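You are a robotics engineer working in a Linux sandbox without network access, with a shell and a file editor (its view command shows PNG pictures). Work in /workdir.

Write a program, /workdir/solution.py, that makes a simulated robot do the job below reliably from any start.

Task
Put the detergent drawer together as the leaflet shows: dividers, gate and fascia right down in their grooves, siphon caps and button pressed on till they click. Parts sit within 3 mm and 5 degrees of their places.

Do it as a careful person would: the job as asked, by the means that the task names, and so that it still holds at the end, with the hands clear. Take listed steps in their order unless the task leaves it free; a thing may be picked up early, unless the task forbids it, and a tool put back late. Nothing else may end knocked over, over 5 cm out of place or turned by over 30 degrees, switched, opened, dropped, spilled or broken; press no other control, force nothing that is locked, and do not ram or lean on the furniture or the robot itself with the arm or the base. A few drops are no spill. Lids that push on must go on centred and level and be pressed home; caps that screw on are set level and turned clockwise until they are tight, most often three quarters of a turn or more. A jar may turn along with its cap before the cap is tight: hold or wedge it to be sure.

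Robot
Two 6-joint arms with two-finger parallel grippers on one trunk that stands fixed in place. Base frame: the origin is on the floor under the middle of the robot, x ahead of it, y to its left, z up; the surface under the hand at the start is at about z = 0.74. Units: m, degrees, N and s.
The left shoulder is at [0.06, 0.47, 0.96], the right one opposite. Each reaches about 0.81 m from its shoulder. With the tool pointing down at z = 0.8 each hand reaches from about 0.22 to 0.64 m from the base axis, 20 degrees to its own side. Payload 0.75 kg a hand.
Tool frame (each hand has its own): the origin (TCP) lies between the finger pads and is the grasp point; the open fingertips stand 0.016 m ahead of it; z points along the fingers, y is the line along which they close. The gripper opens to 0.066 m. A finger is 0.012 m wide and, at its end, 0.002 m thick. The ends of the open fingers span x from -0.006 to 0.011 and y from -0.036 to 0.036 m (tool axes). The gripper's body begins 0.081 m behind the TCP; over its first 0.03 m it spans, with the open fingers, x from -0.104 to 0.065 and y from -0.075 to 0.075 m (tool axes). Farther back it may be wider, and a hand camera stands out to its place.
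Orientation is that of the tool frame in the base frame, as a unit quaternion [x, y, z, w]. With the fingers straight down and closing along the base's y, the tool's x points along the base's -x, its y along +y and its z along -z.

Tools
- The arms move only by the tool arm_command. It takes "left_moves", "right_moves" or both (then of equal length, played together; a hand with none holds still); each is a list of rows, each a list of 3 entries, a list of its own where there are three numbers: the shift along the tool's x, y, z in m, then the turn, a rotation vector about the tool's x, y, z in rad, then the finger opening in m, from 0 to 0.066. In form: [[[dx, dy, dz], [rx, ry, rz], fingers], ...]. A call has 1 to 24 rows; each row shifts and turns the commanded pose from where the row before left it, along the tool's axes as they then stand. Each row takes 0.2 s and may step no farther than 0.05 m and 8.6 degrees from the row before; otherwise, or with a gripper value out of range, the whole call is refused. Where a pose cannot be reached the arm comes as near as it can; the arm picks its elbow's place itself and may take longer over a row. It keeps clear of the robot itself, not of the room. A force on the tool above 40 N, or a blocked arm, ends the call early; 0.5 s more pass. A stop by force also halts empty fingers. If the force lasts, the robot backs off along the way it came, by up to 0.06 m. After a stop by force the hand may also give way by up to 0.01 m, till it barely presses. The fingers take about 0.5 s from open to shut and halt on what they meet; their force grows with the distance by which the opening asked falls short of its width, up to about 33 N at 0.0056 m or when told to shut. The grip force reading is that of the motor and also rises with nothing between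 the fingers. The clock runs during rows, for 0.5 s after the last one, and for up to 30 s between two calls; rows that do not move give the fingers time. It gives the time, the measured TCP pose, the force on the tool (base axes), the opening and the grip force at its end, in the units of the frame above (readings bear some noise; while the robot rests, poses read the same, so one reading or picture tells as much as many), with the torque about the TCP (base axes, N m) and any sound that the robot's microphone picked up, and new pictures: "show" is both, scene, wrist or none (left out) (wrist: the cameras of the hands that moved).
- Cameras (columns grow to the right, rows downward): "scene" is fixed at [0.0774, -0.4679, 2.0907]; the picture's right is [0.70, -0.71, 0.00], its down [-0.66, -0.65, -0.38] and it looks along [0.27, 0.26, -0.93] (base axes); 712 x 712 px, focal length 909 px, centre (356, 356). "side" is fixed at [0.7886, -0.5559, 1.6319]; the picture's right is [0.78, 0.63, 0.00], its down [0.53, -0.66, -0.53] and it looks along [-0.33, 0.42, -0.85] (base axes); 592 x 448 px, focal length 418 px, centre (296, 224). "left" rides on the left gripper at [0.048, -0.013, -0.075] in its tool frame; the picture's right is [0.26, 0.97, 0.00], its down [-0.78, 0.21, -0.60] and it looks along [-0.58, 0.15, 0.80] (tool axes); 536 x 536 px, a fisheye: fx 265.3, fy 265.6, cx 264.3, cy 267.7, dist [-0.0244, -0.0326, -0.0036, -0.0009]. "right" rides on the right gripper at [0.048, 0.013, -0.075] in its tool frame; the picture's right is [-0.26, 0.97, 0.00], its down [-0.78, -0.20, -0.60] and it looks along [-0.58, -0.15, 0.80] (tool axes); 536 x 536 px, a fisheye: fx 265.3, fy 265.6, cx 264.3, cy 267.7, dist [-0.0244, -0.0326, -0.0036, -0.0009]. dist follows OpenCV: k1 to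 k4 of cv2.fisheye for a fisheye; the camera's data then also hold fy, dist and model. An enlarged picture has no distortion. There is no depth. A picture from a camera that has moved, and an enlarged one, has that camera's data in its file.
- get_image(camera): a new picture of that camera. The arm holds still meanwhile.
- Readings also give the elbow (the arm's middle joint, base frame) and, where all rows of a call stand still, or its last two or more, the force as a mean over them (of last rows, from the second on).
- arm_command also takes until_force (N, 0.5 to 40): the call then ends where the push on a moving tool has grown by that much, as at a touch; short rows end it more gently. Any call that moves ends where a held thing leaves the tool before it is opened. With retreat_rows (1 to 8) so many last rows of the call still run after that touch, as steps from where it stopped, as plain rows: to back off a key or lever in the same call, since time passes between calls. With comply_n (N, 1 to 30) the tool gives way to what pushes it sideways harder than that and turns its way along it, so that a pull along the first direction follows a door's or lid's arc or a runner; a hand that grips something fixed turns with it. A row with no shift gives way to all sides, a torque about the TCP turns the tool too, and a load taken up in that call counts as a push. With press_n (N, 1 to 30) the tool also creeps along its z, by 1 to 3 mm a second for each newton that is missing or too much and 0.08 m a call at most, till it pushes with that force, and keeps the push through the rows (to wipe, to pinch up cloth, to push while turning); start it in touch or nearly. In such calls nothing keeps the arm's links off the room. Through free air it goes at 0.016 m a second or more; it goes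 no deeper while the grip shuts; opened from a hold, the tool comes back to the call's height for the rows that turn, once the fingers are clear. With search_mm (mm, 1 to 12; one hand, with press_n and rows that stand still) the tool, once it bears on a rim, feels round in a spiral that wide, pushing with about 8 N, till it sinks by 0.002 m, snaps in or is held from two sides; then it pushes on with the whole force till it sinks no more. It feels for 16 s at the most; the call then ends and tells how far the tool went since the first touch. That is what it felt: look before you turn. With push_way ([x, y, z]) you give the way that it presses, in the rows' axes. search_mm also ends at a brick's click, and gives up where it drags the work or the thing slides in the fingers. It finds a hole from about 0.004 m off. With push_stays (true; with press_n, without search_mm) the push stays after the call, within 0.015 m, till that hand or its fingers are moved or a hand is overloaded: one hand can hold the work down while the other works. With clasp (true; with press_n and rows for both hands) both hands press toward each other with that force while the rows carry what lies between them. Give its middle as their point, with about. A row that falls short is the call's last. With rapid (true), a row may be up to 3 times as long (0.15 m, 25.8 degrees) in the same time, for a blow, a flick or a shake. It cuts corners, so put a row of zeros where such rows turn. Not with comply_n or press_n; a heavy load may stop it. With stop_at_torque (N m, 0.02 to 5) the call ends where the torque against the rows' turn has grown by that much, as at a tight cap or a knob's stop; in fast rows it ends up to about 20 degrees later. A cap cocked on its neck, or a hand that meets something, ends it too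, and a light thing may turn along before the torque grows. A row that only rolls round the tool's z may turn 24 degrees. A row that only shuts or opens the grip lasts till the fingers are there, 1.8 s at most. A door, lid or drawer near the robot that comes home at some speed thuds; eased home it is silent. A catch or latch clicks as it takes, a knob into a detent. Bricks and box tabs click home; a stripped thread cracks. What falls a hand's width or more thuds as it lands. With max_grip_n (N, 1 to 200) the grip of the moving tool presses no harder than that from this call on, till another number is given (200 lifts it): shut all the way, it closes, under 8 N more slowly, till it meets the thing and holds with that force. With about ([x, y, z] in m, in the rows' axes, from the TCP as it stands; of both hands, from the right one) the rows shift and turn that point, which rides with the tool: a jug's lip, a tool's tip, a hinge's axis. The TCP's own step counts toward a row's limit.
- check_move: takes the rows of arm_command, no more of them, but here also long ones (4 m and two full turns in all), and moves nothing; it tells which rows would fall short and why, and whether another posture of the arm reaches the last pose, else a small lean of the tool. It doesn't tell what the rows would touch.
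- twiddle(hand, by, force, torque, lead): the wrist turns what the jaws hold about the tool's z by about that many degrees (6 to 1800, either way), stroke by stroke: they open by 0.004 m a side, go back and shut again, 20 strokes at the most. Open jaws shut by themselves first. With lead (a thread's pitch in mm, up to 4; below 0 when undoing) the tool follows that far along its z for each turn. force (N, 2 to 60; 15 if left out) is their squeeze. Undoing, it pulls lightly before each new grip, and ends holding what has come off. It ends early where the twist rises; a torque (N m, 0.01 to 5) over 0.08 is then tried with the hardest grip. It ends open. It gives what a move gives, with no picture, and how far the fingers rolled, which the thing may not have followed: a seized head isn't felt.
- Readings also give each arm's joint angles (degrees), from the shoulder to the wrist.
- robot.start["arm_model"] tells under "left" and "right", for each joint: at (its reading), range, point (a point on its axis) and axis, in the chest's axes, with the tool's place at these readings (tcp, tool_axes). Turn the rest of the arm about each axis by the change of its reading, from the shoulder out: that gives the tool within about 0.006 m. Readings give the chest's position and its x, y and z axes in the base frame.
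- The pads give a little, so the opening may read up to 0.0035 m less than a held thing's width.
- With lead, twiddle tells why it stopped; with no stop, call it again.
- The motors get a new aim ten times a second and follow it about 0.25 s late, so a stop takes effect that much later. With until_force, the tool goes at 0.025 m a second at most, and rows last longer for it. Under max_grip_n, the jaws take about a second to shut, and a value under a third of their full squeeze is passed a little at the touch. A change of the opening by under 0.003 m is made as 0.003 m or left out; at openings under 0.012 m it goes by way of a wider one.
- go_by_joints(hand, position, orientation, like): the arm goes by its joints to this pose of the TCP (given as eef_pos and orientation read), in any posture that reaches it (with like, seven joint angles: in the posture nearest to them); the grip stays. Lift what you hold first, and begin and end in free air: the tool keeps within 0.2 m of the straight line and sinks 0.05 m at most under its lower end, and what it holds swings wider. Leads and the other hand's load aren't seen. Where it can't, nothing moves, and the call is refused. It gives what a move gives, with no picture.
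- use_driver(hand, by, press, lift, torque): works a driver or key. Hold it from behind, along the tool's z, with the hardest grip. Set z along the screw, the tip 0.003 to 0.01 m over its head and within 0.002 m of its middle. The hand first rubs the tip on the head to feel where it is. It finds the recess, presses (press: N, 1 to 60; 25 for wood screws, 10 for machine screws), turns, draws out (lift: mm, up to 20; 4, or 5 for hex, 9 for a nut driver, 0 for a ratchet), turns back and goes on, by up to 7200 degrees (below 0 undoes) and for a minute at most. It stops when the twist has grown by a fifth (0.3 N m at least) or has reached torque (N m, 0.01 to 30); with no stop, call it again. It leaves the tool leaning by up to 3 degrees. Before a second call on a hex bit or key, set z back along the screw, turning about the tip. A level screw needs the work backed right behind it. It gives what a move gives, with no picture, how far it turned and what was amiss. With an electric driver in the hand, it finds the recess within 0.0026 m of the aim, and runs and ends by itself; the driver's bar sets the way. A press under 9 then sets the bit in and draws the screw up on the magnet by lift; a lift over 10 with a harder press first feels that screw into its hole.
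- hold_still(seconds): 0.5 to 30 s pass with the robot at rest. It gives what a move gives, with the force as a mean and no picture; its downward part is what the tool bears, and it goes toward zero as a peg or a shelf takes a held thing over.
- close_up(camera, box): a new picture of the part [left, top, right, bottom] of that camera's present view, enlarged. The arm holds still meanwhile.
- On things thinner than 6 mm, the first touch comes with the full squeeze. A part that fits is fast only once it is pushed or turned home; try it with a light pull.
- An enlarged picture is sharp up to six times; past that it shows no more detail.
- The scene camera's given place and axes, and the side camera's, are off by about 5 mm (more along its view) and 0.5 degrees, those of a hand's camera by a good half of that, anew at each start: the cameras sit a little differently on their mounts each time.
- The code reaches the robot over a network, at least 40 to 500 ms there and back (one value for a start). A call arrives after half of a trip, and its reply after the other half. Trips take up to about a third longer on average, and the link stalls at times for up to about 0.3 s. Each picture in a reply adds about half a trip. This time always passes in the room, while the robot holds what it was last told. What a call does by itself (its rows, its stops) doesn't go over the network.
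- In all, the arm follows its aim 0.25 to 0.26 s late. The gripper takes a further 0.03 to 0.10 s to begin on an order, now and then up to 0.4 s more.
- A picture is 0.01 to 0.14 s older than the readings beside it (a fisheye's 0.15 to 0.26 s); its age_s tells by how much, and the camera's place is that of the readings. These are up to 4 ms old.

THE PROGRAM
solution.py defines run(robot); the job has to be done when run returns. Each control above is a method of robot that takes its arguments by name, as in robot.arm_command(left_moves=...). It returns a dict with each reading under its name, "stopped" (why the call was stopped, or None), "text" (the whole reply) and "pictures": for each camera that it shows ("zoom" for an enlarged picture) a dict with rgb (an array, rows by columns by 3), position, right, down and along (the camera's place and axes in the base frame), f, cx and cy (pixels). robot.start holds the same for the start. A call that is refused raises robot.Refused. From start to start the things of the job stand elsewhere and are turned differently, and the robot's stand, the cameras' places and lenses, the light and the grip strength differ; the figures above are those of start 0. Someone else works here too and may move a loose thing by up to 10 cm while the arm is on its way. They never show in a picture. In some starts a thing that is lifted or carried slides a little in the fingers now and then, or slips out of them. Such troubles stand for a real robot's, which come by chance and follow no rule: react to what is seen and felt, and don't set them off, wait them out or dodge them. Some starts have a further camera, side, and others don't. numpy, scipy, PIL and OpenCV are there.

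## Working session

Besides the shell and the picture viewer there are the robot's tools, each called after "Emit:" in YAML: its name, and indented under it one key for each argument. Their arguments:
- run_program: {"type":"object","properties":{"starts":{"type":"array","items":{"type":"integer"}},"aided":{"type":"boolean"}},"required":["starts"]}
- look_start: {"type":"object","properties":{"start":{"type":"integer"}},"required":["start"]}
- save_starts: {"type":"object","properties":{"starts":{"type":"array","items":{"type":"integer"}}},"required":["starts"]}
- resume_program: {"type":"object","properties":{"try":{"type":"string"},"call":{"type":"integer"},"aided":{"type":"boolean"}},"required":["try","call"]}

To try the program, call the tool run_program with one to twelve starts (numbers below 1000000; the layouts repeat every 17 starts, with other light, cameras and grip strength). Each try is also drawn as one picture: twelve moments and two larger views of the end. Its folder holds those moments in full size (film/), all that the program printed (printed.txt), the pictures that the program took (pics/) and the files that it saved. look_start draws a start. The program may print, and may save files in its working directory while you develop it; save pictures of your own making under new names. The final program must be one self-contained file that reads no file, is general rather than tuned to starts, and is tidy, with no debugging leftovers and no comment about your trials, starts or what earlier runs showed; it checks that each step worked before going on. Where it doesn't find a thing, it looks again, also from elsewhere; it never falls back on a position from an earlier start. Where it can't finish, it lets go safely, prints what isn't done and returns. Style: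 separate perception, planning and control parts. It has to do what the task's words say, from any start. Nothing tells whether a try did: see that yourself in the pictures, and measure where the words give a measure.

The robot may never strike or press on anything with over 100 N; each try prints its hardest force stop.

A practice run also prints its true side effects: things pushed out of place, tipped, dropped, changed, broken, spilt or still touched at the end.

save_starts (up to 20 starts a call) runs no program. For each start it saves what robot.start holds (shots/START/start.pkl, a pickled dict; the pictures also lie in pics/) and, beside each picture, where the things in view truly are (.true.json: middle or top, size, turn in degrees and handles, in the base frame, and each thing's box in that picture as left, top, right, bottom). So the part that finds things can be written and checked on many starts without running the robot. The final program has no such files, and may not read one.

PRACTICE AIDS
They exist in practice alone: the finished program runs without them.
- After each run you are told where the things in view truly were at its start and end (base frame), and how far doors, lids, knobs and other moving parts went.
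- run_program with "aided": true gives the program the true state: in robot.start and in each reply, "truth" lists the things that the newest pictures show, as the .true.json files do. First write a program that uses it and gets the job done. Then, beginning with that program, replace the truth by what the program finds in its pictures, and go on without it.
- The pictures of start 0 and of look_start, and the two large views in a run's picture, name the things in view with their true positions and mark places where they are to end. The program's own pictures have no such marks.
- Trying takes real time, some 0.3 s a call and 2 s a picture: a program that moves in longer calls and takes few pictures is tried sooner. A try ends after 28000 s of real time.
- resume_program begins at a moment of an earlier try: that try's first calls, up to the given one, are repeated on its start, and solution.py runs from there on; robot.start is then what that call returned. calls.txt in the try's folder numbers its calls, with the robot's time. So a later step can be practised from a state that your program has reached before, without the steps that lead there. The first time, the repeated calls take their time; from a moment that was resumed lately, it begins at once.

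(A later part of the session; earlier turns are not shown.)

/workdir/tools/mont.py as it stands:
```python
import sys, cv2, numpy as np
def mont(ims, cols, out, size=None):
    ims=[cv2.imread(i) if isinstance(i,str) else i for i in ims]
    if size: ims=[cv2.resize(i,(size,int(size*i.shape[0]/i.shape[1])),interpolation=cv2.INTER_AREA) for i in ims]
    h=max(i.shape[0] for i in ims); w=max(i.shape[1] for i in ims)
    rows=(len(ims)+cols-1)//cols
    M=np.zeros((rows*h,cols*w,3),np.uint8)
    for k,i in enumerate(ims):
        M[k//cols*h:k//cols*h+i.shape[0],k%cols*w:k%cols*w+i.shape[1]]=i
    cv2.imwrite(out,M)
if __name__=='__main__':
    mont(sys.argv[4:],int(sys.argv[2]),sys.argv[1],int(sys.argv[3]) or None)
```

```bash
cd /workdir && cat src/30_edges.py
```

```text
# ======================================================================================
# Perception: fitting shapes to the edges in pictures
# ======================================================================================

TONES = ("other", "white", "blue", "green", "orange", "grey", "wood", "peg", "hole", "robot", "finger")
TONE = {name: i for i, name in enumerate(TONES)}
LIGHTNESS = np.array([0.33, 0.95, 0.45, 0.40, 0.50, np.nan, 0.62, 0.33, np.nan, np.nan, 0.05])


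class Frame:
    """A pose relative to a parent frame (or the room), with how well it is known."""

    def __init__(self, T, parent=None, spread=None):
        self.T, self.parent = T.copy(), parent
        self.expected, self.information = None, None
        if spread is not None:
            self.expect(spread)

    def expect(self, spread, T=None):
        """Lets fits move the frame; spread is in mm and degrees along its own axes."""
        if T is not None:
            self.T = T.copy()
        sigma = np.asarray(spread, float) * MM_DEG
        self.expected, self.information = self.T.copy(), np.diag(sigma ** -2.0)

    def world(self):
        return self.T if self.parent is None else self.parent.world() @ self.T

    def chain(self):
        return [self] + (self.parent.chain() if self.parent else [])


class Body:
    """Solids that ride on a frame."""

    def __init__(self, solids, frame):
        self.solids, self.frame = solids, frame

    def middle(self):
        return apply(self.frame.world(), self.solids[0].centre)


class View:
    """One undistorted picture, and the frame of the camera that took it."""

    def __init__(self, picture, frame):
        self.frame, self.f = frame, picture["f"]
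        self.centre = np.array([picture["cx"], picture["cy"]]) - 0.5
        self.rgb = picture["rgb"]
        self.image = cv2.GaussianBlur(self.rgb.astype(np.float32), (0, 0), 0.7)
        self.size = np.array(self.rgb.shape[1::-1])
        self.blockers = []

    def project(self, points):
        local = apply(inverse(self.frame.world()), points)
        return local[..., :2] / np.maximum(local[..., 2:], 1e-3) * self.f + self.centre

    def rays(self, pixels):
        plane = (np.asarray(pixels, float) - self.centre) / self.f
        local = np.concatenate([plane, np.ones(plane.shape[:-1] + (1,))], -1)
        return unit(local) @ self.frame.world()[:3, :3].T

    def contains(self, pixels, margin=2):
        return ((pixels >= margin) & (pixels <= self.size - 1 - margin)).all(-1)

    def clip(self, ends, T):
        """The parts of straight lines, given by their ends in the frame T, that lie in the picture."""
        x, y, z = np.moveaxis(apply(inverse(self.frame.world()) @ T, ends), -1, 0)
        low, high = (4 - self.centre) / self.f, (self.size - 5 - self.centre) / self.f
        a, b = np.stack([z - 0.02, x - low[0] * z, high[0] * z - x, y - low[1] * z, high[1] * z - y]).transpose(2, 0, 1)
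        crossing = a / np.where(a == b, 1, a - b)
        shares = np.c_[np.where(a < 0, crossing, 0).max(0), np.where(b < 0, crossing, 1).min(0)]
        inside = (shares[:, 0] < shares[:, 1]) & ((a >= 0) | (b >= 0)).all(0)
        return (ends[:, :1] + shares[..., None] * (ends[:, 1:] - ends[:, :1]))[inside]

    def sample(self, pixels, image=None):
        image = self.image if image is None else image
        grid = pixels.reshape(len(pixels), -1, 2).astype(np.float32)
        values = cv2.remap(image, grid[..., 0], grid[..., 1], cv2.INTER_LINEAR,
                           borderMode=cv2.BORDER_REPLICATE)
        return values.reshape(pixels.shape[:-1] + image.shape[2:])


def cast(bodies, origin, rays):
    """What each ray meets first: distance, tone, surface normal and the body's index."""
    depth = np.full(len(rays), np.inf)
    tone, owner = np.zeros(len(rays), int), np.full(len(rays), -1)
    normal = np.tile(Z, (len(rays), 1))
    for index, body in enumerate(bodies):
        T = body.frame.world()
        local_origin, local_rays = apply(inverse(T), origin), rays @ T[:3, :3]
        for solid in body.solids:
            towards = solid.centre - local_origin
            slack = towards @ towards - solid.radius ** 2
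            close = np.flatnonzero(local_rays @ towards >= np.sqrt(slack) if slack > 0
                                   else np.ones(len(rays), bool))
            if not len(close):
                continue
            t, face = solid.cast(local_origin, local_rays[close])
            nearer = t < depth[close]
            hit = close[nearer]
            depth[hit], tone[hit], owner[hit] = t[nearer], TONE[solid.tone], index
            normal[hit] = solid.normals[face[nearer]] @ T[:3, :3].T
    return depth, tone, normal, owner


def tone_match(tone, colours, lenient=True):
    """How well colours (..., 3) suit the tones of their rows, from 0 to 1; glare washes them out."""
    r, g, b = np.moveaxis(colours + 6.0, -1, 0)
    blue = ramp(b / r, 1.05, 1.4)
    green = ramp(g / np.maximum(r, b), 1.08, 1.3)
    orange = ramp(r / g, 1.5, 1.8) * ramp(r / b, 2.4, 3.2)
    plain = 1 - np.maximum(np.maximum(blue, green), orange)
    pale = ramp(b / r, 0.55, 0.75)
    glare = lenient * ramp(colours.max(-1), 205, 230)
    by_tone = {"blue": np.maximum(blue, glare * ramp(b / r, 0.98, 1.08)),
               "green": np.maximum(green, glare * ramp(g / np.maximum(r, b), 1.0, 1.1)),
               "orange": np.maximum(orange, glare * ramp(r / g, 1.03, 1.12) * ramp(r / b, 1.25, 1.5)),
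               "grey": plain * pale,
               "white": plain * (0.3 + 0.7 * pale) * ramp(g, 35, 70),
               "wood": plain * (1 - ramp(b / r, 0.72, 0.9))}
    match = np.ones(r.shape)
    for name, value in by_tone.items():
        rows = tone == TONE[name]
        match[rows] = value[rows]
    return match


class Edges:
    """Points on the edges of a body that a view should show, and what the view has there."""

    def __init__(self, view, body, bodies, spacing, reach):
        self.view, self.body = view, body
        self._choose_points(spacing)
        if len(self.points):
            self._keep_visible([b for b in bodies if b is not body] + view.blockers, reach)
        if len(self.points):
            self._read_profiles(reach)

    def _choose_points(self, spacing):
        view, T = self.view, self.body.frame.world()
        eye = apply(inverse(T), view.frame.world()[:3, 3])
        ends = []
        for solid in self.body.solids:
            facing = (solid.normals @ eye > solid.offsets)[solid.edge_faces]
            pair = solid.normals[solid.edge_faces]
            sharp = (pair[:, 0] * pair[:, 1]).sum(1) < 0.85
            ends.append(solid.corners[solid.edges[(facing[:, 0] != facing[:, 1]) | (facing.all(1) & sharp)]])
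        ends = view.clip(np.concatenate(ends), T)
        pixels = view.project(apply(T, ends))
        length = norm(pixels[:, 1] - pixels[:, 0], axis=1)
        counts = np.round(np.where(length > 2.5, np.maximum(length / spacing, 1), 0)).astype(int)
        edge = np.repeat(np.arange(len(ends)), counts)
        share = (np.arange(len(edge)) - np.repeat(np.cumsum(counts) - counts, counts) + 0.5) / counts[edge]
        near, far = apply(inverse(view.frame.world()) @ T, ends[edge])[..., 2].T
        along = ends[edge, 1] - ends[edge, 0]
        self.points = ends[edge, 0] + along * (share * near / (share * near + (1 - share) * far))[:, None]
        self.along = unit(along)
        self.weight = np.minimum(length[edge] / counts[edge] / spacing, 1.0)
        self.pixels = view.project(apply(T, self.points))
        tangent = unit(pixels[edge, 1] - pixels[edge, 0])
        self.normal = np.c_[-tangent[:, 1], tangent[:, 0]]

    def _keep(self, rows):
        for name in ("points", "along", "pixels", "normal", "weight"):
            setattr(self, name, getattr(self, name)[rows])

    def _keep_visible(self, others, reach):
        view, count = self.view, len(self.points)
        eye = view.frame.world()[:3, 3]
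        distance = norm(apply(self.body.frame.world(), self.points) - eye, axis=1)
        sides = np.concatenate([self.pixels - 0.25 * self.normal, self.pixels + 0.25 * self.normal])
        depth, tone, normal, owner = (a.reshape((2, count) + a.shape[1:]) for a in
                                      cast([self.body] + others, eye, view.rays(sides)))
        slack = np.maximum(0.4 * MM, 3 * distance / view.f)
        seen = (depth > distance - slack).all(0) & (owner == 0).any(0)
        step = (depth.max(0) > distance + 3 * slack)
        crease = (normal[0] * normal[1]).sum(1) < 0.85
        keep = seen & (step | crease | (tone[0] != tone[1])) & (tone != TONE["robot"]).all(0)
        shade = LIGHTNESS[tone] * (0.6 + 0.4 * np.clip(normal[..., 2], 0, 1))
        contrast = np.nan_to_num(np.log(shade[1] / shade[0]))
        self._keep(keep)
        self.tones = tone[:, keep]
        self.polarity = np.where(np.abs(contrast) > 0.4, np.sign(contrast), 0)[keep]
        outline = self.tones[0] != self.tones[1]
        self.weight = self.weight * np.where(outline, 1.0, 0.5)
        self.outline = outline

    def _read_profiles(self, reach):
        view = self.view
        self.pitch = max(1.0, reach / 16)
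        image = view.image if self.pitch < 1.5 else cv2.GaussianBlur(view.image, (0, 0), 0.5 * self.pitch)
        count = int(np.ceil(reach / self.pitch)) + 2
        offsets = np.arange(-count, count + 1) * self.pitch
        line = self.pixels[:, None] + offsets[:, None] * self.normal[:, None]
        tangent = np.c_[self.normal[:, 1], -self.normal[:, 0]][:, None] * 1.5 * self.pitch
        back, middle, ahead = (view.sample(line + k * tangent, image) for k in (-1, 0, 1))
        colours = (back + middle + ahead) / 3
        level = colours.mean(2)
        scale = 25.0 + (level[:, 1:-3] + level[:, 3:-1]) / 2
        change = (colours[:, 3:-1] - colours[:, 1:-3]) / scale[..., None]
        lengthwise = norm((ahead - back)[:, 2:-2], axis=2) / scale / 1.5
        strength = np.maximum(norm(change, axis=2) - 1.5 * lengthwise, 0)
        wrong_way = change.sum(2) * self.polarity[:, None] < 0
        suits = 1.0
        for side, near, beyond in ((0, colours[:, :-4], colours[:, 4:]), (1, colours[:, 4:], colours[:, :-4])):
            unblurred = np.maximum(near + 0.3 * (near - beyond), 0.4 * near)
            suits = suits * np.maximum(tone_match(self.tones[side], near), tone_match(self.tones[side], unblurred, False))
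            vivid = np.isin(self.tones[side], [TONE[t] for t in ("blue", "green", "orange")]) & self.outline
            suits *= 1 - 0.8 * vivid[:, None] * tone_match(self.tones[side], beyond, False) ** 2 * (self.pitch > 1.5)
            wrong_way[vivid] = False
        slope = norm(colours[:, 3:-1] - colours[:, 1:-3], axis=2)
        left, centre, right = slope[:, :-2], slope[:, 1:-1], slope[:, 2:]
        peak = (centre > left) & (centre >= right)
        fine = 0.5 * (left - right) / np.minimum(left - 2 * centre + right, -1e-6)
        quality = strength ** 2 / (strength ** 2 + 0.12 ** 2) * (0.1 + 0.9 * suits)
        quality = (quality * np.where(wrong_way, 0.1, 1) * view.contains(line[:, 2:-2]))[:, 1:-1] * peak
        best = np.argsort(-quality, axis=1)[:, :5]
        self.quality = np.take_along_axis(quality, best, 1)
        self.found = np.take_along_axis(offsets[3:-3] + self.pitch * np.clip(fine, -0.5, 0.5), best, 1)

    def offsets(self, T=None):
        """How far the points now lie, along their normals, from where they were laid out."""
        T = self.body.frame.world() if T is None else T
        return ((self.view.project(apply(T, self.points)) - self.pixels) * self.normal).sum(1)

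    def pull(self, sigma):
        """For each point: how far its edge is away in pixels, and how much that is to be trusted."""
        miss = self.found - self.offsets()[:, None]
        belief = self.quality * np.exp(-0.5 * (miss / sigma) ** 2)
        total = belief.sum(1) + 1e-9
        return (belief * miss).sum(1) / total, self.weight * total / (total + 0.15)

    def support(self, sigma=1.0):
        """For each point, from 0 to 1, how clearly the picture has an edge right there."""
        miss = self.found - self.offsets()[:, None]
        return (self.quality * np.exp(-0.5 * (miss / sigma) ** 2)).max(1)

    def jacobian(self, frame):
        """Change of the offsets with a nudge of the frame."""
        sign = (frame in self.body.frame.chain()) - (frame in self.view.frame.chain())
        if not sign:
            return np.zeros((len(self.points), 6))
        camera, F = self.view.frame.world(), frame.world()
        world = apply(self.body.frame.world(), self.points)
        local = apply(inverse(camera), world)
        depth = np.maximum(local[:, 2:], 1e-3)
        gradient = np.c_[self.normal, -(self.normal * local[:, :2]).sum(1, keepdims=True) / depth]
        gradient = (gradient * self.view.f / depth) @ camera[:3, :3].T @ F[:3, :3]
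        return sign * np.c_[gradient, np.cross(apply(inverse(F), world), gradient)]


def lay_out(views, targets, others, spacing, reach):
    """Edges of all targets in all views; reach is in metres at the target."""
    result = []
    for view, body in itertools.product(views, targets):
        distance = norm(body.middle() - view.frame.world()[:3, 3])
        pixels = float(np.clip(reach * view.f / distance, 4, 110))
        edges = Edges(view, body, dict.fromkeys([*targets, *others]), spacing, pixels)
        if len(edges.points):
            edges.reach = pixels
            result.append(edges)
    return result


def improve(groups, frames, pulls):
    """One Gauss-Newton step of the frames; pulls holds each group's misses and their weights."""
    size = 6 * len(frames)
    information, gradient = np.zeros((size, size)), np.zeros(size)
    for edges, (miss, weight) in zip(groups, pulls):
        J = np.hstack([edges.jacobian(frame) for frame in frames])
        information += (J * weight[:, None]).T @ J
        gradient += J.T @ (weight * miss)
    for k, frame in enumerate(frames):
        block = slice(6 * k, 6 * k + 6)
        information[block, block] += frame.information
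        gradient[block] -= frame.information @ difference(frame.expected, frame.T)
    for frame, step in zip(frames, np.linalg.solve(information, gradient).reshape(-1, 6)):
        frame.T = nudged(frame.T, step)
    return information


def settle(groups, frames, shares):
    """Draws the edges onto what was found, over a shrinking range."""
    for share in shares:
        pulls = []
        for edges in groups:
            sigma = max(share * edges.reach, 0.9 * edges.pitch)
            miss, trust = edges.pull(sigma)
            pulls.append((miss, trust / (sigma ** 2 * max(1.0, trust.sum() / 60))))
        information = improve(groups, frames, pulls)
    return information


def sweep(view, groups, reach, roll, count=3):
    """The best few shifts, turns and scalings in the picture of all these edges together."""
    pixels, normal, weight = (np.concatenate([getattr(g, name) for g in groups]) for name in ("pixels", "normal", "weight"))
    centre, chosen = pixels.mean(0), slice(None, None, len(pixels) // 250 + 1)
    pixels, normal, weight = pixels[chosen] - centre, normal[chosen], weight[chosen]
    cell = max(reach / 30, 2.0)
    span, size = int(reach / cell) + 1, np.percentile(norm(pixels, axis=1), 80)
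    small = cv2.resize(np.log(view.image + 25), None, fx=1 / cell, fy=1 / cell, interpolation=cv2.INTER_AREA)
    across, down = (cv2.Sobel(small, cv2.CV_32F, k, 1 - k) / 4 for k in (1, 0))
    maps = np.array([norm(across * np.cos(a) + down * np.sin(a), axis=2) for a in np.arange(8) * np.pi / 8])
    maps = np.maximum(maps - np.roll(maps, 4, 0), 0)
    maps = ndimage.gaussian_filter(maps / (maps + 0.15), (0, 0.8, 0.8))
    margin = 2 * span + 2
    maps = np.pad(maps, ((0, 0), (margin, margin), (margin, margin)), constant_values=maps.mean())
    turns = int(np.radians(roll) * size / cell / 2)
    found = []
    for angle, scale in itertools.product(np.arange(-turns, turns + 1) * 2 * cell / size, (0.95, 1, 1.05)):
        M = scale * np.array([[np.cos(angle), -np.sin(angle)], [np.sin(angle), np.cos(angle)]])
        cells = np.round((pixels @ M.T + centre + 0.5) / cell - 0.5).astype(int) + margin - span
        cells = np.clip(cells, 0, np.array(maps.shape[:0:-1]) - 2 * span - 1)
        bins = np.round((np.arctan2(normal[:, 1], normal[:, 0]) + angle) * 8 / np.pi).astype(int) % 8
        total = sum(w * maps[k, y:y + 2 * span + 1, x:x + 2 * span + 1] for (x, y), k, w in zip(cells, bins, weight))
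        for _ in range(count):
            _, best, _, at = cv2.minMaxLoc(total)
            cv2.circle(total, at, 3, 0.0, -1)
            found.append((best, M, (np.array(at) - span) * cell))
    kept = []
    for _, M, shift in sorted(found, key=lambda match: -match[0]):
        if len(kept) < count and all(norm(shift - s) + size * norm(M - N, 2) > 4 * cell for N, s in kept):
            kept.append((M, shift))
    return [[((g.pixels - centre) @ (M - np.eye(2)).T + shift) for g in groups] for M, shift in kept], cell


def search(view, targets, frames, others, reach, roll):
    """Like fit, for edges that may lie far off: up to reach (m at the targets) and roll (degrees)."""
    groups = lay_out([view], targets, others, 11, 0)
    start, best = [frame.T for frame in frames], None
    if not groups:
        return
    distance = np.median([norm(g.body.middle() - view.frame.world()[:3, 3]) for g in groups])
    matches, cell = sweep(view, groups, min(reach * view.f / distance, 250), roll)
    for moves in matches:
        for frame, T in zip(frames, start):
            frame.T = T
        for _ in range(4):
            improve(groups, frames, [((move * g.normal).sum(1) - g.offsets(), g.weight / (4 * cell) ** 2)
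                                     for g, move in zip(groups, moves)])
        outcome = fit([view], targets, frames, others, 3 * cell * distance / view.f, 0.002)
        merit = sum(outcome.merit(target) for target in targets)
        if best is None or merit > best[0]:
            best = merit, [frame.T for frame in frames]
    for frame, T in zip(frames, best[1]):
        frame.T = T


def fit(views, targets, frames, others=(), reach=0.004, finest=0.0011):
    """Moves the frames till the targets' edges lie on those of the views, coarse to fine."""
    reaches = [reach]
    while reaches[-1] > finest:
        reaches.append(reaches[-1] / 2.5)
    for r in reaches:
        groups = lay_out(views, targets, others, 7 if r == reaches[-1] else 11, r)
        information = settle(groups, frames, (0.5, 0.5, 0.4, 0.3, 0.25, 0.2, 0.15, 0.15))
    return Fit(groups, frames, information)


class Fit:
    """The outcome of a fit."""

    def __init__(self, groups, frames, information):
        self.groups, self.frames = groups, frames
        self.covariance = np.linalg.inv(information)

    def _tally(self, body, chosen):
        rows = [(g.weight * chosen(g), g.support(1.2 * g.pitch)) for g in self.groups if g.body is body]
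        return sum(weight.sum() for weight, _ in rows), sum(weight @ support for weight, support in rows)

    def amount(self, body):
        return self._tally(body, lambda edges: 1)[0]

    def score(self, body, chosen=lambda edges: 1):
        """The share of the body's expected edges, or of some chosen ones, that the pictures bear out."""
        amount, met = self._tally(body, chosen)
        return met / (amount + 3)

    def merit(self, body):
        """Edges borne out less edges missed: for choosing between rival poses."""
        return (self.score(body) - 0.22) * (self.amount(body) + 3)

    def spread(self, frame):
        k = 6 * self.frames.index(frame)
        return np.sqrt(np.diag(self.covariance)[k:k + 6]) / MM_DEG
```

```bash
cd /workdir && cat src/05_dev.py tools/mk.sh tools/rs.sh tools/n.sh tools/ln.sh tools/v.sh exp/e21.py; cat tools/dev.py; cat src/27_gripper.py
```

```text
import pickle as _pickle, time as _time  #DEV
np.set_printoptions(precision=2, suppress=True, linewidth=200)  #DEV
_dev = dict(n=0, calls=0, f=None, on=False, t=0)  #DEV
def note(*words):  #DEV
    if _dev['on']:  #DEV
        _dev['f'] = _dev['f'] or open('notes.txt', 'w')  #DEV
        print('[%d %ds]' % (_dev['calls'], _dev['t']), *words, file=_dev['f'], flush=True)  #DEV
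def show(views, outcome, arm, seen):  #DEV
    if not _dev['on']: return  #DEV
    _dev['n'] += 1  #DEV
    for view, tag in zip(views, ('', 'd', 'e')):  #DEV
        k = 1.5 if view.size[0] < 800 else 1  #DEV
        im = cv2.resize(np.clip(view.rgb[:, :, ::-1], 0, 255).astype(np.uint8), None, fx=k, fy=k, interpolation=cv2.INTER_CUBIC)  #DEV
        for g in outcome.groups:  #DEV
            for p, q in zip(view.project(apply(g.body.frame.world(), g.points)), g.support(1.2 * g.pitch)) if g.view is view else ():  #DEV
                cv2.circle(im, tuple(int(v) for v in ((p + 0.5) * k - 0.5) * 16), 18, (0, 200, 0) if q > 0.4 else (0, 0, 255), -1, cv2.LINE_AA, 4)  #DEV
        cv2.putText(im, '%d c%d' % (_dev['n'], _dev['calls']), (5, 25), 0, 0.9, (255, 0, 255), 2)  #DEV
        cv2.imwrite('look%03d%s.jpg' % (_dev['n'], tag), im)  #DEV
    _pickle.dump(dict(call=_dev['calls'], things=[(t.name, t.pose(), t.held, t.seated) for t in seen], camera=view.frame.world(), tool=arm and arm.tool(), width=arm and arm.width, f=view.f, centre=view.centre), open('look%03d.pkl' % _dev['n'], 'wb'))  #DEV
    note('look', _dev['n'], arm and difference(arm.frame.expected, arm.frame.T) / MM_DEG, ' '.join('%s:%.2f' % (t.name[:5], t.score) for t in seen if outcome.amount(t) > 8))  #DEV
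class Log:  #DEV
    def __init__(s, robot):  #DEV
        s.r = robot; s.start = robot.start; s.Refused = robot.Refused; s.f = open('log.pkl', 'wb'); _dev['on'] = True  #DEV
        s.dump('start', {}, robot.start)  #DEV
    def dump(s, name, kw, r):  #DEV
        d = dict(r); d['pictures'] = {k: {a: b for a, b in v.items() if a != 'rgb'} for k, v in r.get('pictures', {}).items()}  #DEV
        _pickle.dump((name, kw, d, _time.time()), s.f); s.f.flush(); _dev['t'] = r.get('time', _dev['t'])  #DEV
    def __getattr__(s, name):  #DEV
        def f(**kw):  #DEV
            r = getattr(s.r, name)(**kw); _dev['calls'] += 1; s.dump(name, kw, r)  #DEV
            return r  #DEV
        return f  #DEV
def checkpoint(job, label='', **extra):  #DEV
    if not _dev['on']: return  #DEV
    class P(_pickle.Pickler):  #DEV
        def persistent_id(s, o):  #DEV
            if isinstance(o, Log): return ('robot', 0)  #DEV
            if isinstance(o, type) and globals().get(o.__name__) is o and o.__module__ == Log.__module__: return ('class', o.__name__)  #DEV
            if isinstance(o, Kind): return ('kind', [k for k, v in KINDS.items() if v is o][0])  #DEV
            if isinstance(o, list):  #DEV
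                for k, v in KINDS.items():  #DEV
                    if v.solids is o: return ('solids', k)  #DEV
    with open('state%03d.pkl' % _dev['calls'], 'wb') as f: P(f, 2).dump((job, extra, _dev['calls'], _dev['n']))  #DEV
    note('checkpoint', label)  #DEV
def restore(robot, path):  #DEV
    class U(_pickle.Unpickler):  #DEV
        def persistent_load(s, p):  #DEV
            return robot if p[0] == 'robot' else globals()[p[1]] if p[0] == 'class' else KINDS[p[1]] if p[0] == 'kind' else KINDS[p[1]].solids  #DEV
    job, extra, _dev['calls'], _dev['n'] = U(open(path, 'rb')).load()  #DEV
    return job, extra  #DEV
#!/bin/bash
# dev build: src + experiment
cd /workdir; for f in src/*.py $1; do cat $f; echo; echo; done > solution.py; python3 -c "import ast;ast.parse(open('solution.py').read())"
#!/bin/bash
# rs.sh RUN CALL : build a solution that resumes from a checkpoint
cat > /workdir/exp/r.py <<F
def run(robot):
    robot=Log(robot);J,ex=restore(robot,'/workdir/runs/$1/state$(printf %03d $2).pkl')
    for a,b in zip(J.steps,leaflet_steps()):
        for k,v in vars(b).items():
            if k not in vars(a) or k=='approaches': setattr(a,k,v)
    ${3:-pass}
    J.carry_on()
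F
/workdir/tools/mk.sh exp/r.py
#!/bin/bash
# n.sh RUN FROM TO : condensed notes
awk -v a=${2:-0} -v b=${3:-99999} '{c=substr($1,2)+0; if($1 ~ /^\[[0-9]/){k=(c>=a&&c<=b)} if(k)print}' /workdir/runs/$1/notes.txt | grep -v "${X:-  aim\|find\| look \|in hand\|checkpoint [^t]\|mount\|cap end\|survey}" | sed 's/np.float64//g; s/  */ /g; s/\([0-9]\.[0-9][0-9][0-9]\)[0-9]*/\1/g' | cut -c1-${W:-170}
#!/bin/bash
# ln.sh RUN call... : look numbers for calls
r=$1; shift; for c in "$@"; do grep "^\[$c .* look" /workdir/runs/$r/notes.txt | head -1 | awk '{printf "%s ",$4}'; done
#!/bin/bash
# v.sh RUN COLS SIZE n1 n2d ...
cd /workdir; r=$1; c=$2; s=$3; shift 3; rm -f view/a.png; f=""
for n in "$@"; do k=${n%d}; d=""; [ $k != $n ] && d=d; f="$f $(printf runs/$r/look%03d$d.jpg $k)"; done
python3 tools/mont.py view/a.png $c $s $f
def run(robot):
    robot=Log(robot);J=Job(robot);J.run()
import glob, json, os, sys, pickle
import numpy as np, cv2
np.set_printoptions(precision=3,suppress=True,linewidth=170)
def load_src(upto='99'):
    g={'__name__':'sol'}
    for f in sorted(glob.glob('/workdir/src/*.py')):
        if os.path.basename(f)[:2]<=upto: exec(compile(open(f).read(),f,'exec'),g)
    g.pop('__name__');return g
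def pic(path):
    d=json.load(open(path[:-4]+'.json'));d['rgb']=cv2.imread(path)[:,:,::-1].copy();d['path']=path
    return d
def campose(p):
    T=np.eye(4);R=np.c_[p['right'],p['down'],p['along']];u,_,v=np.linalg.svd(R);T[:3,:3]=u@v;T[:3,3]=p['position'];return T
def draw(view,groups,scale=1,crop=None):
    im=cv2.resize(view.rgb[:,:,::-1],None,fx=scale,fy=scale,interpolation=cv2.INTER_CUBIC)
    for g in groups:
        if g.view is not view: continue
        T=g.body.frame.world();px=view.project(g.points@T[:3,:3].T+T[:3,3]);s=g.support(1.2*g.pitch)
        for p,q in zip(px,s):
            c=(0,200,0) if q>0.4 else (0,0,255)
            cv2.circle(im,tuple(int(v) for v in ((p+0.5)*scale-0.5)*16),int(16*max(1,scale*0.6)),c,-1,cv2.LINE_AA,4)
    return im
def readlog(run):
    out=[];f=open(run+'/log.pkl','rb')
    while True:
        try: out.append(pickle.load(f))
        except EOFError: return out
sys.path.insert(0,'/workdir/tools')
from mont import mont
def looks(run,detail=False):
    """yield (n, record, picture) for each stored look"""
    L=readlog(run);files=sorted(glob.glob(run+'/pics/*_zoom.png'),key=lambda f:int(os.path.basename(f).split('_')[0]))
    off=len(open(run+'/calls.txt').readlines())-(len(L)-1);zooms=[i+off for i,e in enumerate(L) if e[0]=='close_up'];files=files[-len(zooms):]
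    for f in sorted(glob.glob(run+'/look*.pkl')):
        d=pickle.load(open(f,'rb'));two=os.path.exists(f[:-4]+'d.jpg')
        if d['call'] in zooms and len(files)==len(zooms) and (two or not detail): yield int(f[-7:-4]),d,files[zooms.index(d['call'])-(two and not detail)]
class Replay:
    """fake robot that hands out the stored pictures of a run from a call on"""
    Refused=KeyError
    def __init__(s,run,call):
        s.L=readlog(run);s.i=call;s.start=s.L[0][2]
        zf=sorted(glob.glob(run+'/pics/*_zoom.png'),key=lambda f:int(os.path.basename(f).split('_')[0]))
        sf=sorted(glob.glob(run+'/pics/*_scene.png'),key=lambda f:int(os.path.basename(f).split('_')[0]))
        zi=[i for i,e in enumerate(s.L) if e[0]=='close_up'];si=[i for i,e in enumerate(s.L) if e[0]=='get_image']
        s.files=dict(zip(zi[::-1],zf[::-1]));s.files.update(zip(si[::-1],sf[::-1]));s.surveys=si
    def nxt(s,name,key):
        s.i+=1
        while s.L[s.i][0]!=name: s.i+=1
        r=dict(s.L[s.i][2]);p=dict(r['pictures'][key]);p['rgb']=cv2.imread(s.files[s.i])[:,:,::-1].copy();r['pictures']={key:p};return r
    def get_image(s,camera): return s.nxt('get_image',camera)
    def close_up(s,camera,box): return s.nxt('close_up','zoom')
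def state(G,run,call):
    class R:
        Refused=KeyError
    return G['restore'](R(),'/workdir/runs/%s/state%03d.pkl'%(run,call))
# ======================================================================================
# The gripper, and the ways it can hold things (millimetres)
# ======================================================================================

WIDEST = 0.066
FINGERTIP = np.array([2.8, 0, 16]) * MM
PADS = np.array([2.8, 0, 9]) * MM
DOWN = np.diag([-1.0, 1.0, -1.0])


def finger_corners(side, half_gap, grown=0.0):
    tip = box((-2.2 - grown, 7.9 + grown), (-grown, 1.65 + grown), (16 + grown,))
    root = box((-22.9 - grown, 20.2 + grown), (5.7 - grown, 27.5 + grown), (-44,))
    return [(x, side * (half_gap + y), z) for x, y, z in tip + root]


def finger_shapes(width):
    """What the fingers hide from the hand's camera."""
    half_gap = max(width / 2 / MM, 0.5) - 0.5
    roots = [box((-25, 27), (side * half_gap, side * (half_gap + 45)), (-65, -41)) for side in (-1, 1)]
    return solids("robot", *(finger_corners(side, half_gap, 0.7) for side in (-1, 1)), *roots)


def lattice(corners, counts):
    """Points on the skin of a warped box, whose corners come in the order that box() gives."""
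    shares = np.stack(np.meshgrid(*(np.linspace(0, 1, n) for n in counts), indexing="ij"), -1).reshape(-1, 3)
    shares = shares[((shares == 0) | (shares == 1)).any(1)]
    weights = [np.where(corner, shares, 1 - shares).prod(1) for corner in itertools.product((0, 1), repeat=3)]
    return np.transpose(weights) @ np.array(corners) * MM


FINGER_POINTS = np.vstack([lattice(finger_corners(side, 0), (19, 5, 2)) for side in (-1, 1)])
FINGER_SIDES = np.repeat([-1.0, 1.0], len(FINGER_POINTS) // 2)
HAND_POINTS = np.vstack([lattice(box((-30, 30), (-62, 62), (-70, -44)), (6, 11, 2)),
                         lattice(box((-35, 45), (-75, 75), (-95, -70)), (7, 13, 2)),
                         lattice(box((45, 66), (-28, 28), (-90, -62)), (3, 6, 3)),
                         lattice(box((-104, -35), (-24, 24), (-135, -88)), (7, 5, 4)),
                         lattice(box((-40, 40), (-40, 40), (-240, -95)), (4, 4, 7))])
HAND_CORNERS = np.array(box((-30, 30), (-62, 0, 62), (-44,)) + box((-35, 45), (-75, 75), (-70,))
                        + box((66, -104), (-26, 26), (-75, -135)) + box((-40, 40), (-40, 40), (-160, -240))
                        + box((3,), (-25, 25), (16, -14))) * MM


def tool_turns(closing, approach, tilts):
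    for tilt, y in itertools.product(tilts, (closing, -closing)):
        z = rot(closing, tilt) @ approach
        yield np.c_[np.cross(y, z), y, z]


def pinches(point, closing, width, inset=8, tilts=np.arange(-45, 46, 7.5), room=13, penalty=0.0):
    """Grips from above whose pads meet at a point, so far in from the fingertips, leaning about the closing line."""
    return [(pose(np.array(point) * MM - R @ (FINGERTIP - Z * inset * MM), R), width * MM, room * MM, penalty, True)
            for R in tool_turns(closing, -Z, tilts)]


def nips(point, closing, width, face, room=13, penalty=1.5, seats=True):
    """Shallow grips on a thing that lies with this face up: the fingertips go no deeper than the point."""
    grips = []
    for R in tool_turns(closing, -face, (0, -30, 30, -37.5, 37.5, -45, 45, -52.5, 52.5)):
        corner = FINGERTIP - 0.005 * X * np.sign(np.round(R[:, 0] @ face, 3))
        grips.append((pose(np.array(point) * MM - R @ corner, R), width * MM, room * MM, penalty, seats))
    return grips


def round_pinches(height, closing, width, inset):
    """Grips from any side on a small thing, and less liked ones for tight spots."""
    tilts = np.arange(-90, 91, 7.5)
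    return (pinches((0, 0, height), closing, width, inset, tilts)
            + pinches((0, 0, height), closing, width, inset - 2, tilts, room=7, penalty=1.2))


ALL_ROUND, BY_15, STEEP = np.arange(-180, 180, 7.5), np.arange(-45, 46, 15), np.arange(30, 61, 5)
PINCHES = {
    "drawer": [pinches((x, 56.5 * s, 38), Y, 3, tilts=BY_15) for x in (-75, 14, 75) for s in (-1, 1)]
              + [pinches((113.5 * s, y, 38), X, 3, tilts=BY_15) for y in (-28, 28) for s in (-1, 1)],
    "long divider": [pinches((x, 0, 35), Y, 3, 9, penalty=0.5 * (x != 14)) for x in (14, -56, 58)]
                    + [nips((x, 1.9 * s, 32), X, 8.6, s * Y, seats=False) for x, s in GROOVES],
    "short divider": [pinches((0, 0, 35), Y, 3, 9), pinches((14, 0, 37), Y, 3, 9, STEEP, penalty=1.5),
                      nips((0, -1.3, 33), X, 53, Y, room=11)],
    "gate": [pinches((0, 0, 42), Y, 3, 9), pinches((4, 0, 45), Y, 3, 9, STEEP, penalty=1.5),
             nips((0, -1.3, 46), X, 22, Y), nips((0, -1.3, 31), X, 53, Y, 11, 2)],
    "cap": [round_pinches(29, Y, 16, 5), pinches((0, 0, 14), Y, 16, 3, (-90, 90), 7, 2),
            pinches((0, 0, 34), Y, 16, 3, np.arange(-90, 91, 15), 7, 2)],
    "cover": [pinches((0, 0, 16), Y, 5.6, 4.5), pinches((0, 0, 17), Y, 5.6, 3.5, penalty=0.3)],
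    "button": [round_pinches(20, Y, 22, 4.5), round_pinches(20, X, 16, 4.5),
               nips((2, 0, 19), Y, 22, X, 8, 2), nips((0, 2, 19), X, 16, Y, 8, 2)],
    "fascia": [pinches((-6, 0, 62), X, 12, 7)]
              + [nips((-5, 58.5 * s, 22), Y, 33, -X, seats=False) for s in (-1, 1)]
              + [nips((1, 62.7 * s, 30), Y, 8.6, X, seats=False) for s in (-1, 1)],
}


class Grips:
    """Tool poses in a thing's frame, the widths they hold, how much wider the fingers come to them,
    how little they are liked, and whether the thing can be put into the drawer with them."""

    def __init__(self, *columns):
        self.columns = columns
        self.poses, self.widths, self.rooms, self.penalties, self.seats = columns

    def __getitem__(self, rows):
        return Grips(*(column[rows] for column in self.columns))

    def __len__(self):
        return len(self.widths)


def gather(grips):
    return Grips(*(np.array(column) for column in zip(*grips)))


GRIPS = {name: gather((twin @ T, *rest) for twin in KINDS[name].twins for family in families for T, *rest in family)
         for name, families in PINCHES.items()}
```

```bash
cd /workdir && X="find\|in hand\|checkpoint [^t]\|mount\|cap end\|survey" tools/n.sh 034_start1 | grep -n "TROUBLE\|STOPPED" | head; X="find\|in hand\|checkpoint [^t]\|mount\|cap end\|survey" W=130 tools/n.sh 034_start1 | grep -B14 -m1 "STOPPED"; X="find\|in hand\|checkpoint [^t]\|mount\|cap end\|survey" W=130 tools/n.sh 034_start3 | grep -B14 -m1 "do not get"; grep -n "def \|^class " src/45_survey.py src/10_geometry.py src/40_cameras.py
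```

```text
169:[236 475s] STOPPED right stopped in row 1 (right hand): the force on the tool passed its limit at 40 N (the readings are from after the stop); the commanded pose is now t
170:[236 475s] TROUBLE the right arm was stopped: stopped in row 1 (right hand): the force on the tool passed its limit at 40 N (the readings are from after the stop); the co
184:[301 605s] TROUBLE the cap is nowhere to be seen
197:[369 735s] TROUBLE the cap is nowhere to be seen
210:[437 864s] TROUBLE the cap is nowhere to be seen
223:[500 990s] TROUBLE the cap is nowhere to be seen
[218 438s] next cap -2.4 -2.0 best -2.0
[221 447s] look 59 [ 0.19 0.27 1.09 -0.36 -0.09 -0.11] drawe:0.65 sipho:0.76 cover:0.75 gate:0.72 cap:0.64 long :0.52
[221 447s] take cap right -2.96 lean 33.0 [ 5.8 0. 38.76] 0.016 0.013
[225 453s] look 60 [-0.21 0.48 -1.11 -0. 0.26 0.11] drawe:0.41 sipho:0.75 cap:0.70 butto:0.57
[226 456s] aim [-2.52 -0.1 0.4 0.19 0.5 0.17] [-3.8 -1.5 2.5]
[227 456s] look 61 [ 0.69 0.16 -0.48 0.28 -0.27 0.12] drawe:0.43 sipho:0.78 cap:0.70 butto:0.63
[228 459s] aim [ 0.48 -0.34 -3.26 0.1 -0.05 -0.01] [-5.3 -4.1 8.8]
[229 461s] aim [-0.54 -0.9 -3.28 -0.44 -0.13 0.27] [-8.1 -4.6 14.8]
[230 463s] aim [-0.74 0.13 -3.12 0.01 -0.05 0.13] [-5. -4.3 15. ]
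[231 465s] aim [ 0.59 0.54 -2.64 0.3 -0.23 0.4 ] [-8.9 -5.9 20.9]
[232 467s] aim [ 0.51 0.49 -2.73 0.2 -0.22 0.08] [-7.6 -5.3 20.1]
[233 469s] aim [ 0.78 -0.38 -2.84 0.02 -0.2 0.25] [-9.6 -6.3 22.8]
[234 471s] aim [ 0.67 -0.31 -2.9 -0.1 -0.04 -0.2 ] [-9.1 -5.1 21.6]
[235 474s] aim [ 0.35 -0.41 -2.88 -0.08 0.07 -0.2 ] [-8.8 -5.9 22.8]
[236 475s] STOPPED right stopped in row 1 (right hand): the force on the tool passed its limit at 40 N (the readings are from afte
[309 645s] look 72 [-1.63 -0.48 1.18 0.14 0.15 0.23] drawe:0.77 sipho:0.78 cover:0.70 cap:0.72
[312 649s] look 73 [-0.16 2.14 1.19 0.72 -0.85 0.43] sipho:0.40 cover:0.79 cap:0.42
[312 649s] take cap right -3.82 lean 45.0 [ 5.8 -0. 38.76] 0.016 0.013
[316 657s] look 74 [ 0.25 -0.39 -1.69 -0.22 0.03 -0.26] sipho:0.82 cover:0.64 cap:0.78
[317 660s] aim [-1.98 1.27 0.47 0.14 0.05 -0.07] [-1.4 1.7 4.5]
[318 660s] look 75 [-0.15 -0.16 -0.39 -0.28 0.06 -0.06] drawe:0.70 sipho:0.81 cover:0.72 cap:0.70
[319 663s] aim [-2.6 -0.14 -3.06 -0.03 0.64 0.07] [-1.5 0.3 8.9]
[320 665s] aim [-3.71 0.24 -2.87 0.03 0.78 0.13] [-2.5 -0.2 14.2]
[321 667s] aim [-1.03 0.5 -2.61 0.3 0.89 -0.59] [-3.4 0.8 16. ]
[322 670s] aim [-1.37 0.3 -2.41 0.38 1.18 -0.64] [-7.9 -1.4 27.2]
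[323 672s] aim [-5.56 0.73 -2.82 -0.31 1.09 0.68] [-1.5 0.3 23.4]
[324 674s] aim [-5.07 -0.72 -2.83 -0.34 1.07 0.11] [-1.2 1.1 22.9]
[325 676s] aim [-5.22 -0.12 -2.71 -0.2 0.96 0.17] [-2. -0.2 25.1]
[326 678s] aim [-5.53 1.11 -2.55 0.03 0.74 0.4 ] [-2.1 0.7 23. ]
[326 678s] TROUBLE the fingers do not get to the cap
src/45_survey.py:5:class Thing(Body):
src/45_survey.py:8:    def __init__(self, name, T):
src/45_survey.py:13:    def pose(self):
src/45_survey.py:16:    def middle(self):
src/45_survey.py:19:    def corners(self):
src/45_survey.py:22:    def attach(self, parent, T):
src/45_survey.py:25:    def loosen(self, shift, tilt, lift, turn):
src/45_survey.py:29:    def loosen_about(self, pivot, spread):
src/45_survey.py:36:    def lies(self):
src/45_survey.py:39:    def square_up(self):
src/45_survey.py:45:def ground(boards, points):
src/45_survey.py:54:def come_to_rest(kind, T, boards, bias=0.0):
src/45_survey.py:69:class Chart:
src/45_survey.py:75:    def __init__(self, view):
src/45_survey.py:95:    def _balanced(self, colours, region):
src/45_survey.py:101:    def _table(self, wooden, x, y):
src/45_survey.py:117:    def cells(self, points):
src/45_survey.py:122:    def point(self, cell, height):
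src/45_survey.py:126:    def strike_out(self, body, margin=4, tones=None):
src/45_survey.py:133:    def blobs(self, tone, least, count=4):
src/45_survey.py:140:    def cloth(self):
src/45_survey.py:149:    def board_guesses(self, kind, count):
src/45_survey.py:172:    def leaflet_guesses(self):
src/45_survey.py:186:    def guesses(self, kind, boards, count):
src/45_survey.py:209:    def _template(self, kind, T, centre, step, half):
src/45_survey.py:224:    def _distinct(kind, ranked, count):
src/45_survey.py:234:def best_fit(views, thing, guesses, others, reach=0.006, riders=()):
src/45_survey.py:251:def rivals(thing, boards):
src/45_survey.py:264:def evenness(view, T, height):
src/45_survey.py:276:def tell_ends(view, cap, outcome):
src/45_survey.py:294:def find(name, view, chart, known):
src/45_survey.py:324:def find_all(names, view, chart, known):
src/45_survey.py:341:def level(T):
src/10_geometry.py:10:def pose(position=(0, 0, 0), rotation=np.eye(3)):
src/10_geometry.py:16:def inverse(T):
src/10_geometry.py:20:def exp_rot(vector):
src/10_geometry.py:24:def log_rot(R):
src/10_geometry.py:28:def rot(axis, degrees):
src/10_geometry.py:32:def apply(T, points):
src/10_geometry.py:36:def shifted(T, shift):
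src/10_geometry.py:40:def turned(T, R, about):
src/10_geometry.py:45:def nudged(T, step):
src/10_geometry.py:50:def difference(A, B):
src/10_geometry.py:56:def gap(A, B):
src/10_geometry.py:62:def between(A, B, share):
src/10_geometry.py:66:def unit(v):
src/10_geometry.py:70:def ramp(value, low, high):
src/10_geometry.py:74:def wrap(degrees):
src/10_geometry.py:78:def heading(v):
src/10_geometry.py:82:def flat_pose(x, y, z, yaw):
src/10_geometry.py:86:class Solid:
src/10_geometry.py:89:    def __init__(self, corners, tone):
src/10_geometry.py:111:    def cast(self, origin, rays):
src/10_geometry.py:123:    def distance(self, points):
src/10_geometry.py:128:def box(xs, ys, zs):
src/10_geometry.py:132:def lathe(profile, x=0.0, y=0.0, sides=24):
src/40_cameras.py:5:def camera_pose(picture):
src/40_cameras.py:10:class FixedCamera:
src/40_cameras.py:13:    def __init__(self, robot, name):
src/40_cameras.py:17:    def view(self, region, zoom=3):
src/40_cameras.py:35:    def _starts(indices, size, limit):
src/40_cameras.py:43:    def _paste(canvas, camera, tile):
src/40_cameras.py:60:class HandCamera:
src/40_cameras.py:65:    def __init__(self, robot, side, tool_frame, reading):
src/40_cameras.py:71:    def _fisheye(self, points):
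src/40_cameras.py:77:    def view(self, points, width):
src/40_cameras.py:91:    def find_mount(self, views, widths):
```

```bash
cd /workdir && sed -n 1,110p src/45_survey.py
```

```text
# ======================================================================================
# Perception: finding the things on the table
# ======================================================================================

class Thing(Body):
    """One of the things of the job, and where it is believed to be."""

    def __init__(self, name, T):
        self.name, self.kind = name, KINDS[name]
        super().__init__(self.kind.solids, Frame(T))
        self.seated, self.held, self.may_seat, self.certainty, self.score = False, False, True, 0.0, 0.0

    def pose(self):
        return self.frame.world()

    def middle(self):
        return apply(self.pose(), self.kind.centre)

    def corners(self):
        return apply(self.pose(), self.kind.corners)

    def attach(self, parent, T):
        self.frame.parent, self.frame.T = parent, T.copy()

    def loosen(self, shift, tilt, lift, turn):
        """Lets fits move it about its middle: mm sideways, degrees of tilt, mm up, degrees round z."""
        self.loosen_about(pose(self.middle()), (shift, shift, lift, tilt, tilt, turn))

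    def loosen_about(self, pivot, spread):
        """Lets fits move it, by so many mm and degrees, along and about the axes of a pose."""
        self.frame.expect(np.ones(6))
        R, arm = pivot[:3, :3].T @ self.pose()[:3, :3], apply(inverse(self.pose()), pivot[:3, 3])
        at_pivot = np.block([[R, R @ np.cross(np.eye(3), arm).T], [np.zeros((3, 3)), R]])
        self.frame.information = at_pivot.T @ np.diag((np.array(spread) * MM_DEG) ** -2.0) @ at_pivot

    def lies(self):
        return self.frame.parent is None and abs(self.pose()[2, 2]) < 0.8

    def square_up(self):
        """A round thing that lies is rolled, in the mind only, till its y is level."""
        if self.kind.turns > 4 and self.lies():
            self.frame.T = self.frame.T @ pose(rotation=rot(Z, heading(self.pose()[2, :2])))


def ground(boards, points):
    """Height of the table, or of a board on it, under each point."""
    height = np.full(len(points), TABLE)
    for board in boards:
        local = apply(inverse(board.pose()), points)
        height[(np.abs(local[:, :2]) < board.solids[0].corners.max(0)[:2]).all(1)] = TABLE + BOARD
    return height


def come_to_rest(kind, T, boards, bias=0.0):
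    """T set down on the table and the boards; it tips if its middle, moved by a bias, is over a board's edge."""
    points, middle = apply(T, kind.skin), apply(T, kind.centre) + bias
    floor = ground(boards, points)
    if floor.min() < floor.max():
        sunk = np.c_[points[:, :2] - middle[:2], floor - points[:, 2]]
        planes = ConvexHull(sunk, qhull_options="QJ").equations
        planes = planes[planes[:, 2] > 0.8]
        if len(planes):
            normal = planes[np.argmin(-planes[:, 3] / planes[:, 2]), :3]
            T = turned(T, exp_rot(np.cross(Z, normal)), middle)
            points = apply(T, kind.skin)
    return shifted(T, Z * (ground(boards, points) - points[:, 2]).max())


class Chart:
    """A view laid flat on the table, with a map of where it shows each tone."""

    LOW, HIGH, CELL = np.array([0.1, -0.75]), np.array([0.95, 0.65]), 0.001
    WOOD = np.array([1, 0.83, 0.64])

    def __init__(self, view):
        self.eye = view.frame.world()[:3, 3]
        x, y = np.meshgrid(*(np.arange(a, b, self.CELL) for a, b in zip(self.LOW, self.HIGH)))
        points = np.stack([x, y, np.full_like(x, TABLE + BOARD)], -1)
        pixels = view.project(points)
        self.seen = view.contains(pixels) & (apply(inverse(view.frame.world()), points)[..., 2] > 0.02)
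        r, g, b = np.moveaxis(self._balanced(view.sample(pixels) + 6, self.seen & (x > 0.3)), -1, 0)
        warm = self.seen & (b < 0.8 * r) & (g < 0.95 * r) & (b > 0.4 * r)
        wood = self.WOOD[2]
        blue, green = ramp(b / r, 1.2, 1.45), ramp(g / np.maximum(r, b), 1.06, 1.2)
        pale = ramp(b / r / wood, 1.1, 1.25) * (1 - blue) * (1 - green)
        table = self._table(warm & (pale < 0.5), x, y)
        light = np.log(g / np.median(g[table]))
        self.light = light.astype(np.float32)
        maps = {"blue": blue, "green": green, "orange": ramp(r / g, 1.35, 1.65) * ramp(r / b * wood, 1.7, 2.1),
                "white": pale * ramp(light, -0.6, 0.1), "grey": pale * (1 - ramp(light, 0.5, 0.8)),
                "yellow": ramp(g / b * wood, 1.4, 1.7) * ramp(g / r, 0.7, 0.75)}
        self.maps = {tone: (values * (table if tone in ("white", "grey") else self.seen)).astype(np.float32)
                     for tone, values in maps.items()}

    def _balanced(self, colours, region):
        """Takes out the camera's colour cast, by the table's colour."""
        shares = colours[region][::20] / colours[region][::20, :1]
        shares = shares[(shares[:, 1] < 1) & (shares[:, 2] < 0.93 * shares[:, 1])]
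        return colours * (np.clip(self.WOOD / np.median(shares, 0), 0.78, 1.25) if len(shares) else 1)

    def _table(self, wooden, x, y):
        """The cells of the table top; notes the line x = edge[0] + edge[1] * y of its near edge."""
        wooden = cv2.morphologyEx(wooden.astype(np.uint8), cv2.MORPH_OPEN, np.ones((15, 15), np.uint8))
        outlines = cv2.findContours(wooden, cv2.RETR_EXTERNAL, cv2.CHAIN_APPROX_SIMPLE)[0]
        self.edge = np.array([self.LOW[0], 0.0])
        if not outlines:
            return self.seen
        outline = max(outlines, key=cv2.contourArea)
        table = cv2.drawContours(np.zeros(wooden.shape, np.uint8), [outline], 0, 1, -1)
        rows = np.flatnonzero(table.any(1))[::10]
```

```bash
cd /workdir && rm -f view/a.png; python3 tools/mont.py view/a.png 2 700 runs/034_start1/look061.jpg runs/034_start3/look075.jpg; python3 - <<'E'
import pickle,numpy as np
np.set_printoptions(precision=1,suppress=True)
for r,n in (('034_start1',61),('034_start3',75)):
    d=pickle.load(open(f'/workdir/runs/{r}/look{n:03d}.pkl','rb'))
    for name,T,h,s in d['things']: print(r,name,T[:3,3]*1000,T[2,:3].round(2))
    print('tool',d['tool'][:3,3]*1000)
E
grep mount runs/034_start1/notes.txt runs/034_start3/notes.txt; sed -n 58,107p src/40_cameras.py
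```

```text
034_start1 drawer [402.3 -56.4 740. ] [-0. -0.  1.]
034_start1 siphon board [ 487.1 -333.3  739.8] [0. 0. 1.]
034_start1 cover [ 492.7 -334.5  748.7] [-0.  0.  1.]
034_start1 cap [ 350.4 -254.1  748.9] [ 1.  -0.   0.2]
034_start1 button [ 362.8 -362.4  757.1] [ 0.   1.  -0.2]
034_start1 long divider [402.3 -56.4 744. ] [-0. -0.  1.]
tool [ 388.2 -261.4  781.1]
034_start3 drawer [423.2 -54.5 740.4] [ 0. -0.  1.]
034_start3 long divider [423.2 -54.5 744.4] [ 0. -0.  1.]
034_start3 short divider [462.9 -28.7 744.5] [0. 0. 1.]
034_start3 siphon board [ 464.7 -432.9  739.9] [0. 0. 1.]
034_start3 gate [411.5 -82.1 744.4] [0. 0. 1.]
034_start3 cover [ 471.5 -433.   749.6] [-0. -0.  1.]
034_start3 cap [ 375.9 -405.4  757.2] [ 1.   0.  -0.1]
tool [ 349.3 -434.   777.4]
runs/034_start1/notes.txt:[5 4s] mount left 0.96 [-2.35 -2.69  2.59  0.42 -0.02 -0.21]
runs/034_start1/notes.txt:[11 12s] mount right 0.97 [-1.06  2.1  -2.01 -0.19  0.02  0.32]
runs/034_start3/notes.txt:[5 4s] mount left 0.96 [ 0.19 -0.04  4.56 -0.03 -0.   -0.1 ]
runs/034_start3/notes.txt:[11 14s] mount right 0.97 [ 0.79  0.38 -4.01 -0.08  0.04  0.15]


class HandCamera:
    """The fisheye on a gripper; it is used through its enlarged, undistorted pictures."""

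    FIELD = 190

    def __init__(self, robot, side, tool_frame, reading):
        self.robot, self.side = robot, side
        self.lens = robot.start["pictures"][side]
        self.nominal = inverse(reading) @ camera_pose(self.lens)
        self.frame = Frame(self.nominal, tool_frame, spread=(3, 3, 3, 0.35, 0.35, 0.35))

    def _fisheye(self, points):
        local = apply(inverse(self.frame.world()), points)
        angle = np.minimum(np.arctan2(norm(local[:, :2], axis=1), local[:, 2]), 1.2)[:, None]
        radius = angle * (1 + (self.lens["dist"] * angle ** np.array([2, 4, 6, 8])).sum(1, keepdims=True))
        return unit(local[:, :2]) * radius * self.lens["f"]

    def view(self, points, width):
        """A view that takes in these points as far as it can."""
        pixels = np.clip(self._fisheye(points), -270, 270)
        half = np.clip(np.ptp(pixels, axis=0).max() / 2 + 30, 50, self.FIELD)
        middle = (pixels.min(0) + pixels.max(0)) / 2
        while norm(np.abs(middle) + half) > self.FIELD * np.sqrt(2) + 1:
            middle, half = middle * 0.97, max(half * 0.99, 50)
        middle = middle + (self.lens["cx"], self.lens["cy"])
        part = [int(v) for v in np.clip(np.r_[middle - half, middle + half], 0, 535)]
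        picture = self.robot.close_up(camera=self.side, box=part)["pictures"]["zoom"]
        view = View(picture, self.frame)
        view.blockers = [Body(finger_shapes(width), self.frame.parent)]
        return view

    def find_mount(self, views, widths):
        """Places the camera on the tool by the outlines of the fingers in these views."""
        tool, groups = self.frame.parent, []
        for reach in (0.009, 0.005, 0.002, 0.001):
            groups = []
            for view, width in zip(views, widths):
                view.blockers = []
                fingers = Body(solids("finger", *(finger_corners(side, width / 2 / MM) for side in (-1, 1))), tool)
                for edges in lay_out([view], [fingers], [], 6, reach):
                    edges.weight = edges.weight * edges.outline * (edges.points[:, 2] > -0.02)
                    groups.append(edges)
            settle(groups, [self.frame], (0.5, 0.5, 0.4, 0.3, 0.2, 0.15))
        score = sum((g.weight * g.support(1.5)).sum() for g in groups) / sum(g.weight.sum() for g in groups)
        note("mount", self.side, round(score, 2), difference(self.nominal, self.frame.T) / MM_DEG)  #DEV
        if score < 0.4:
            self.frame.T = self.nominal
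        return score >= 0.4
```

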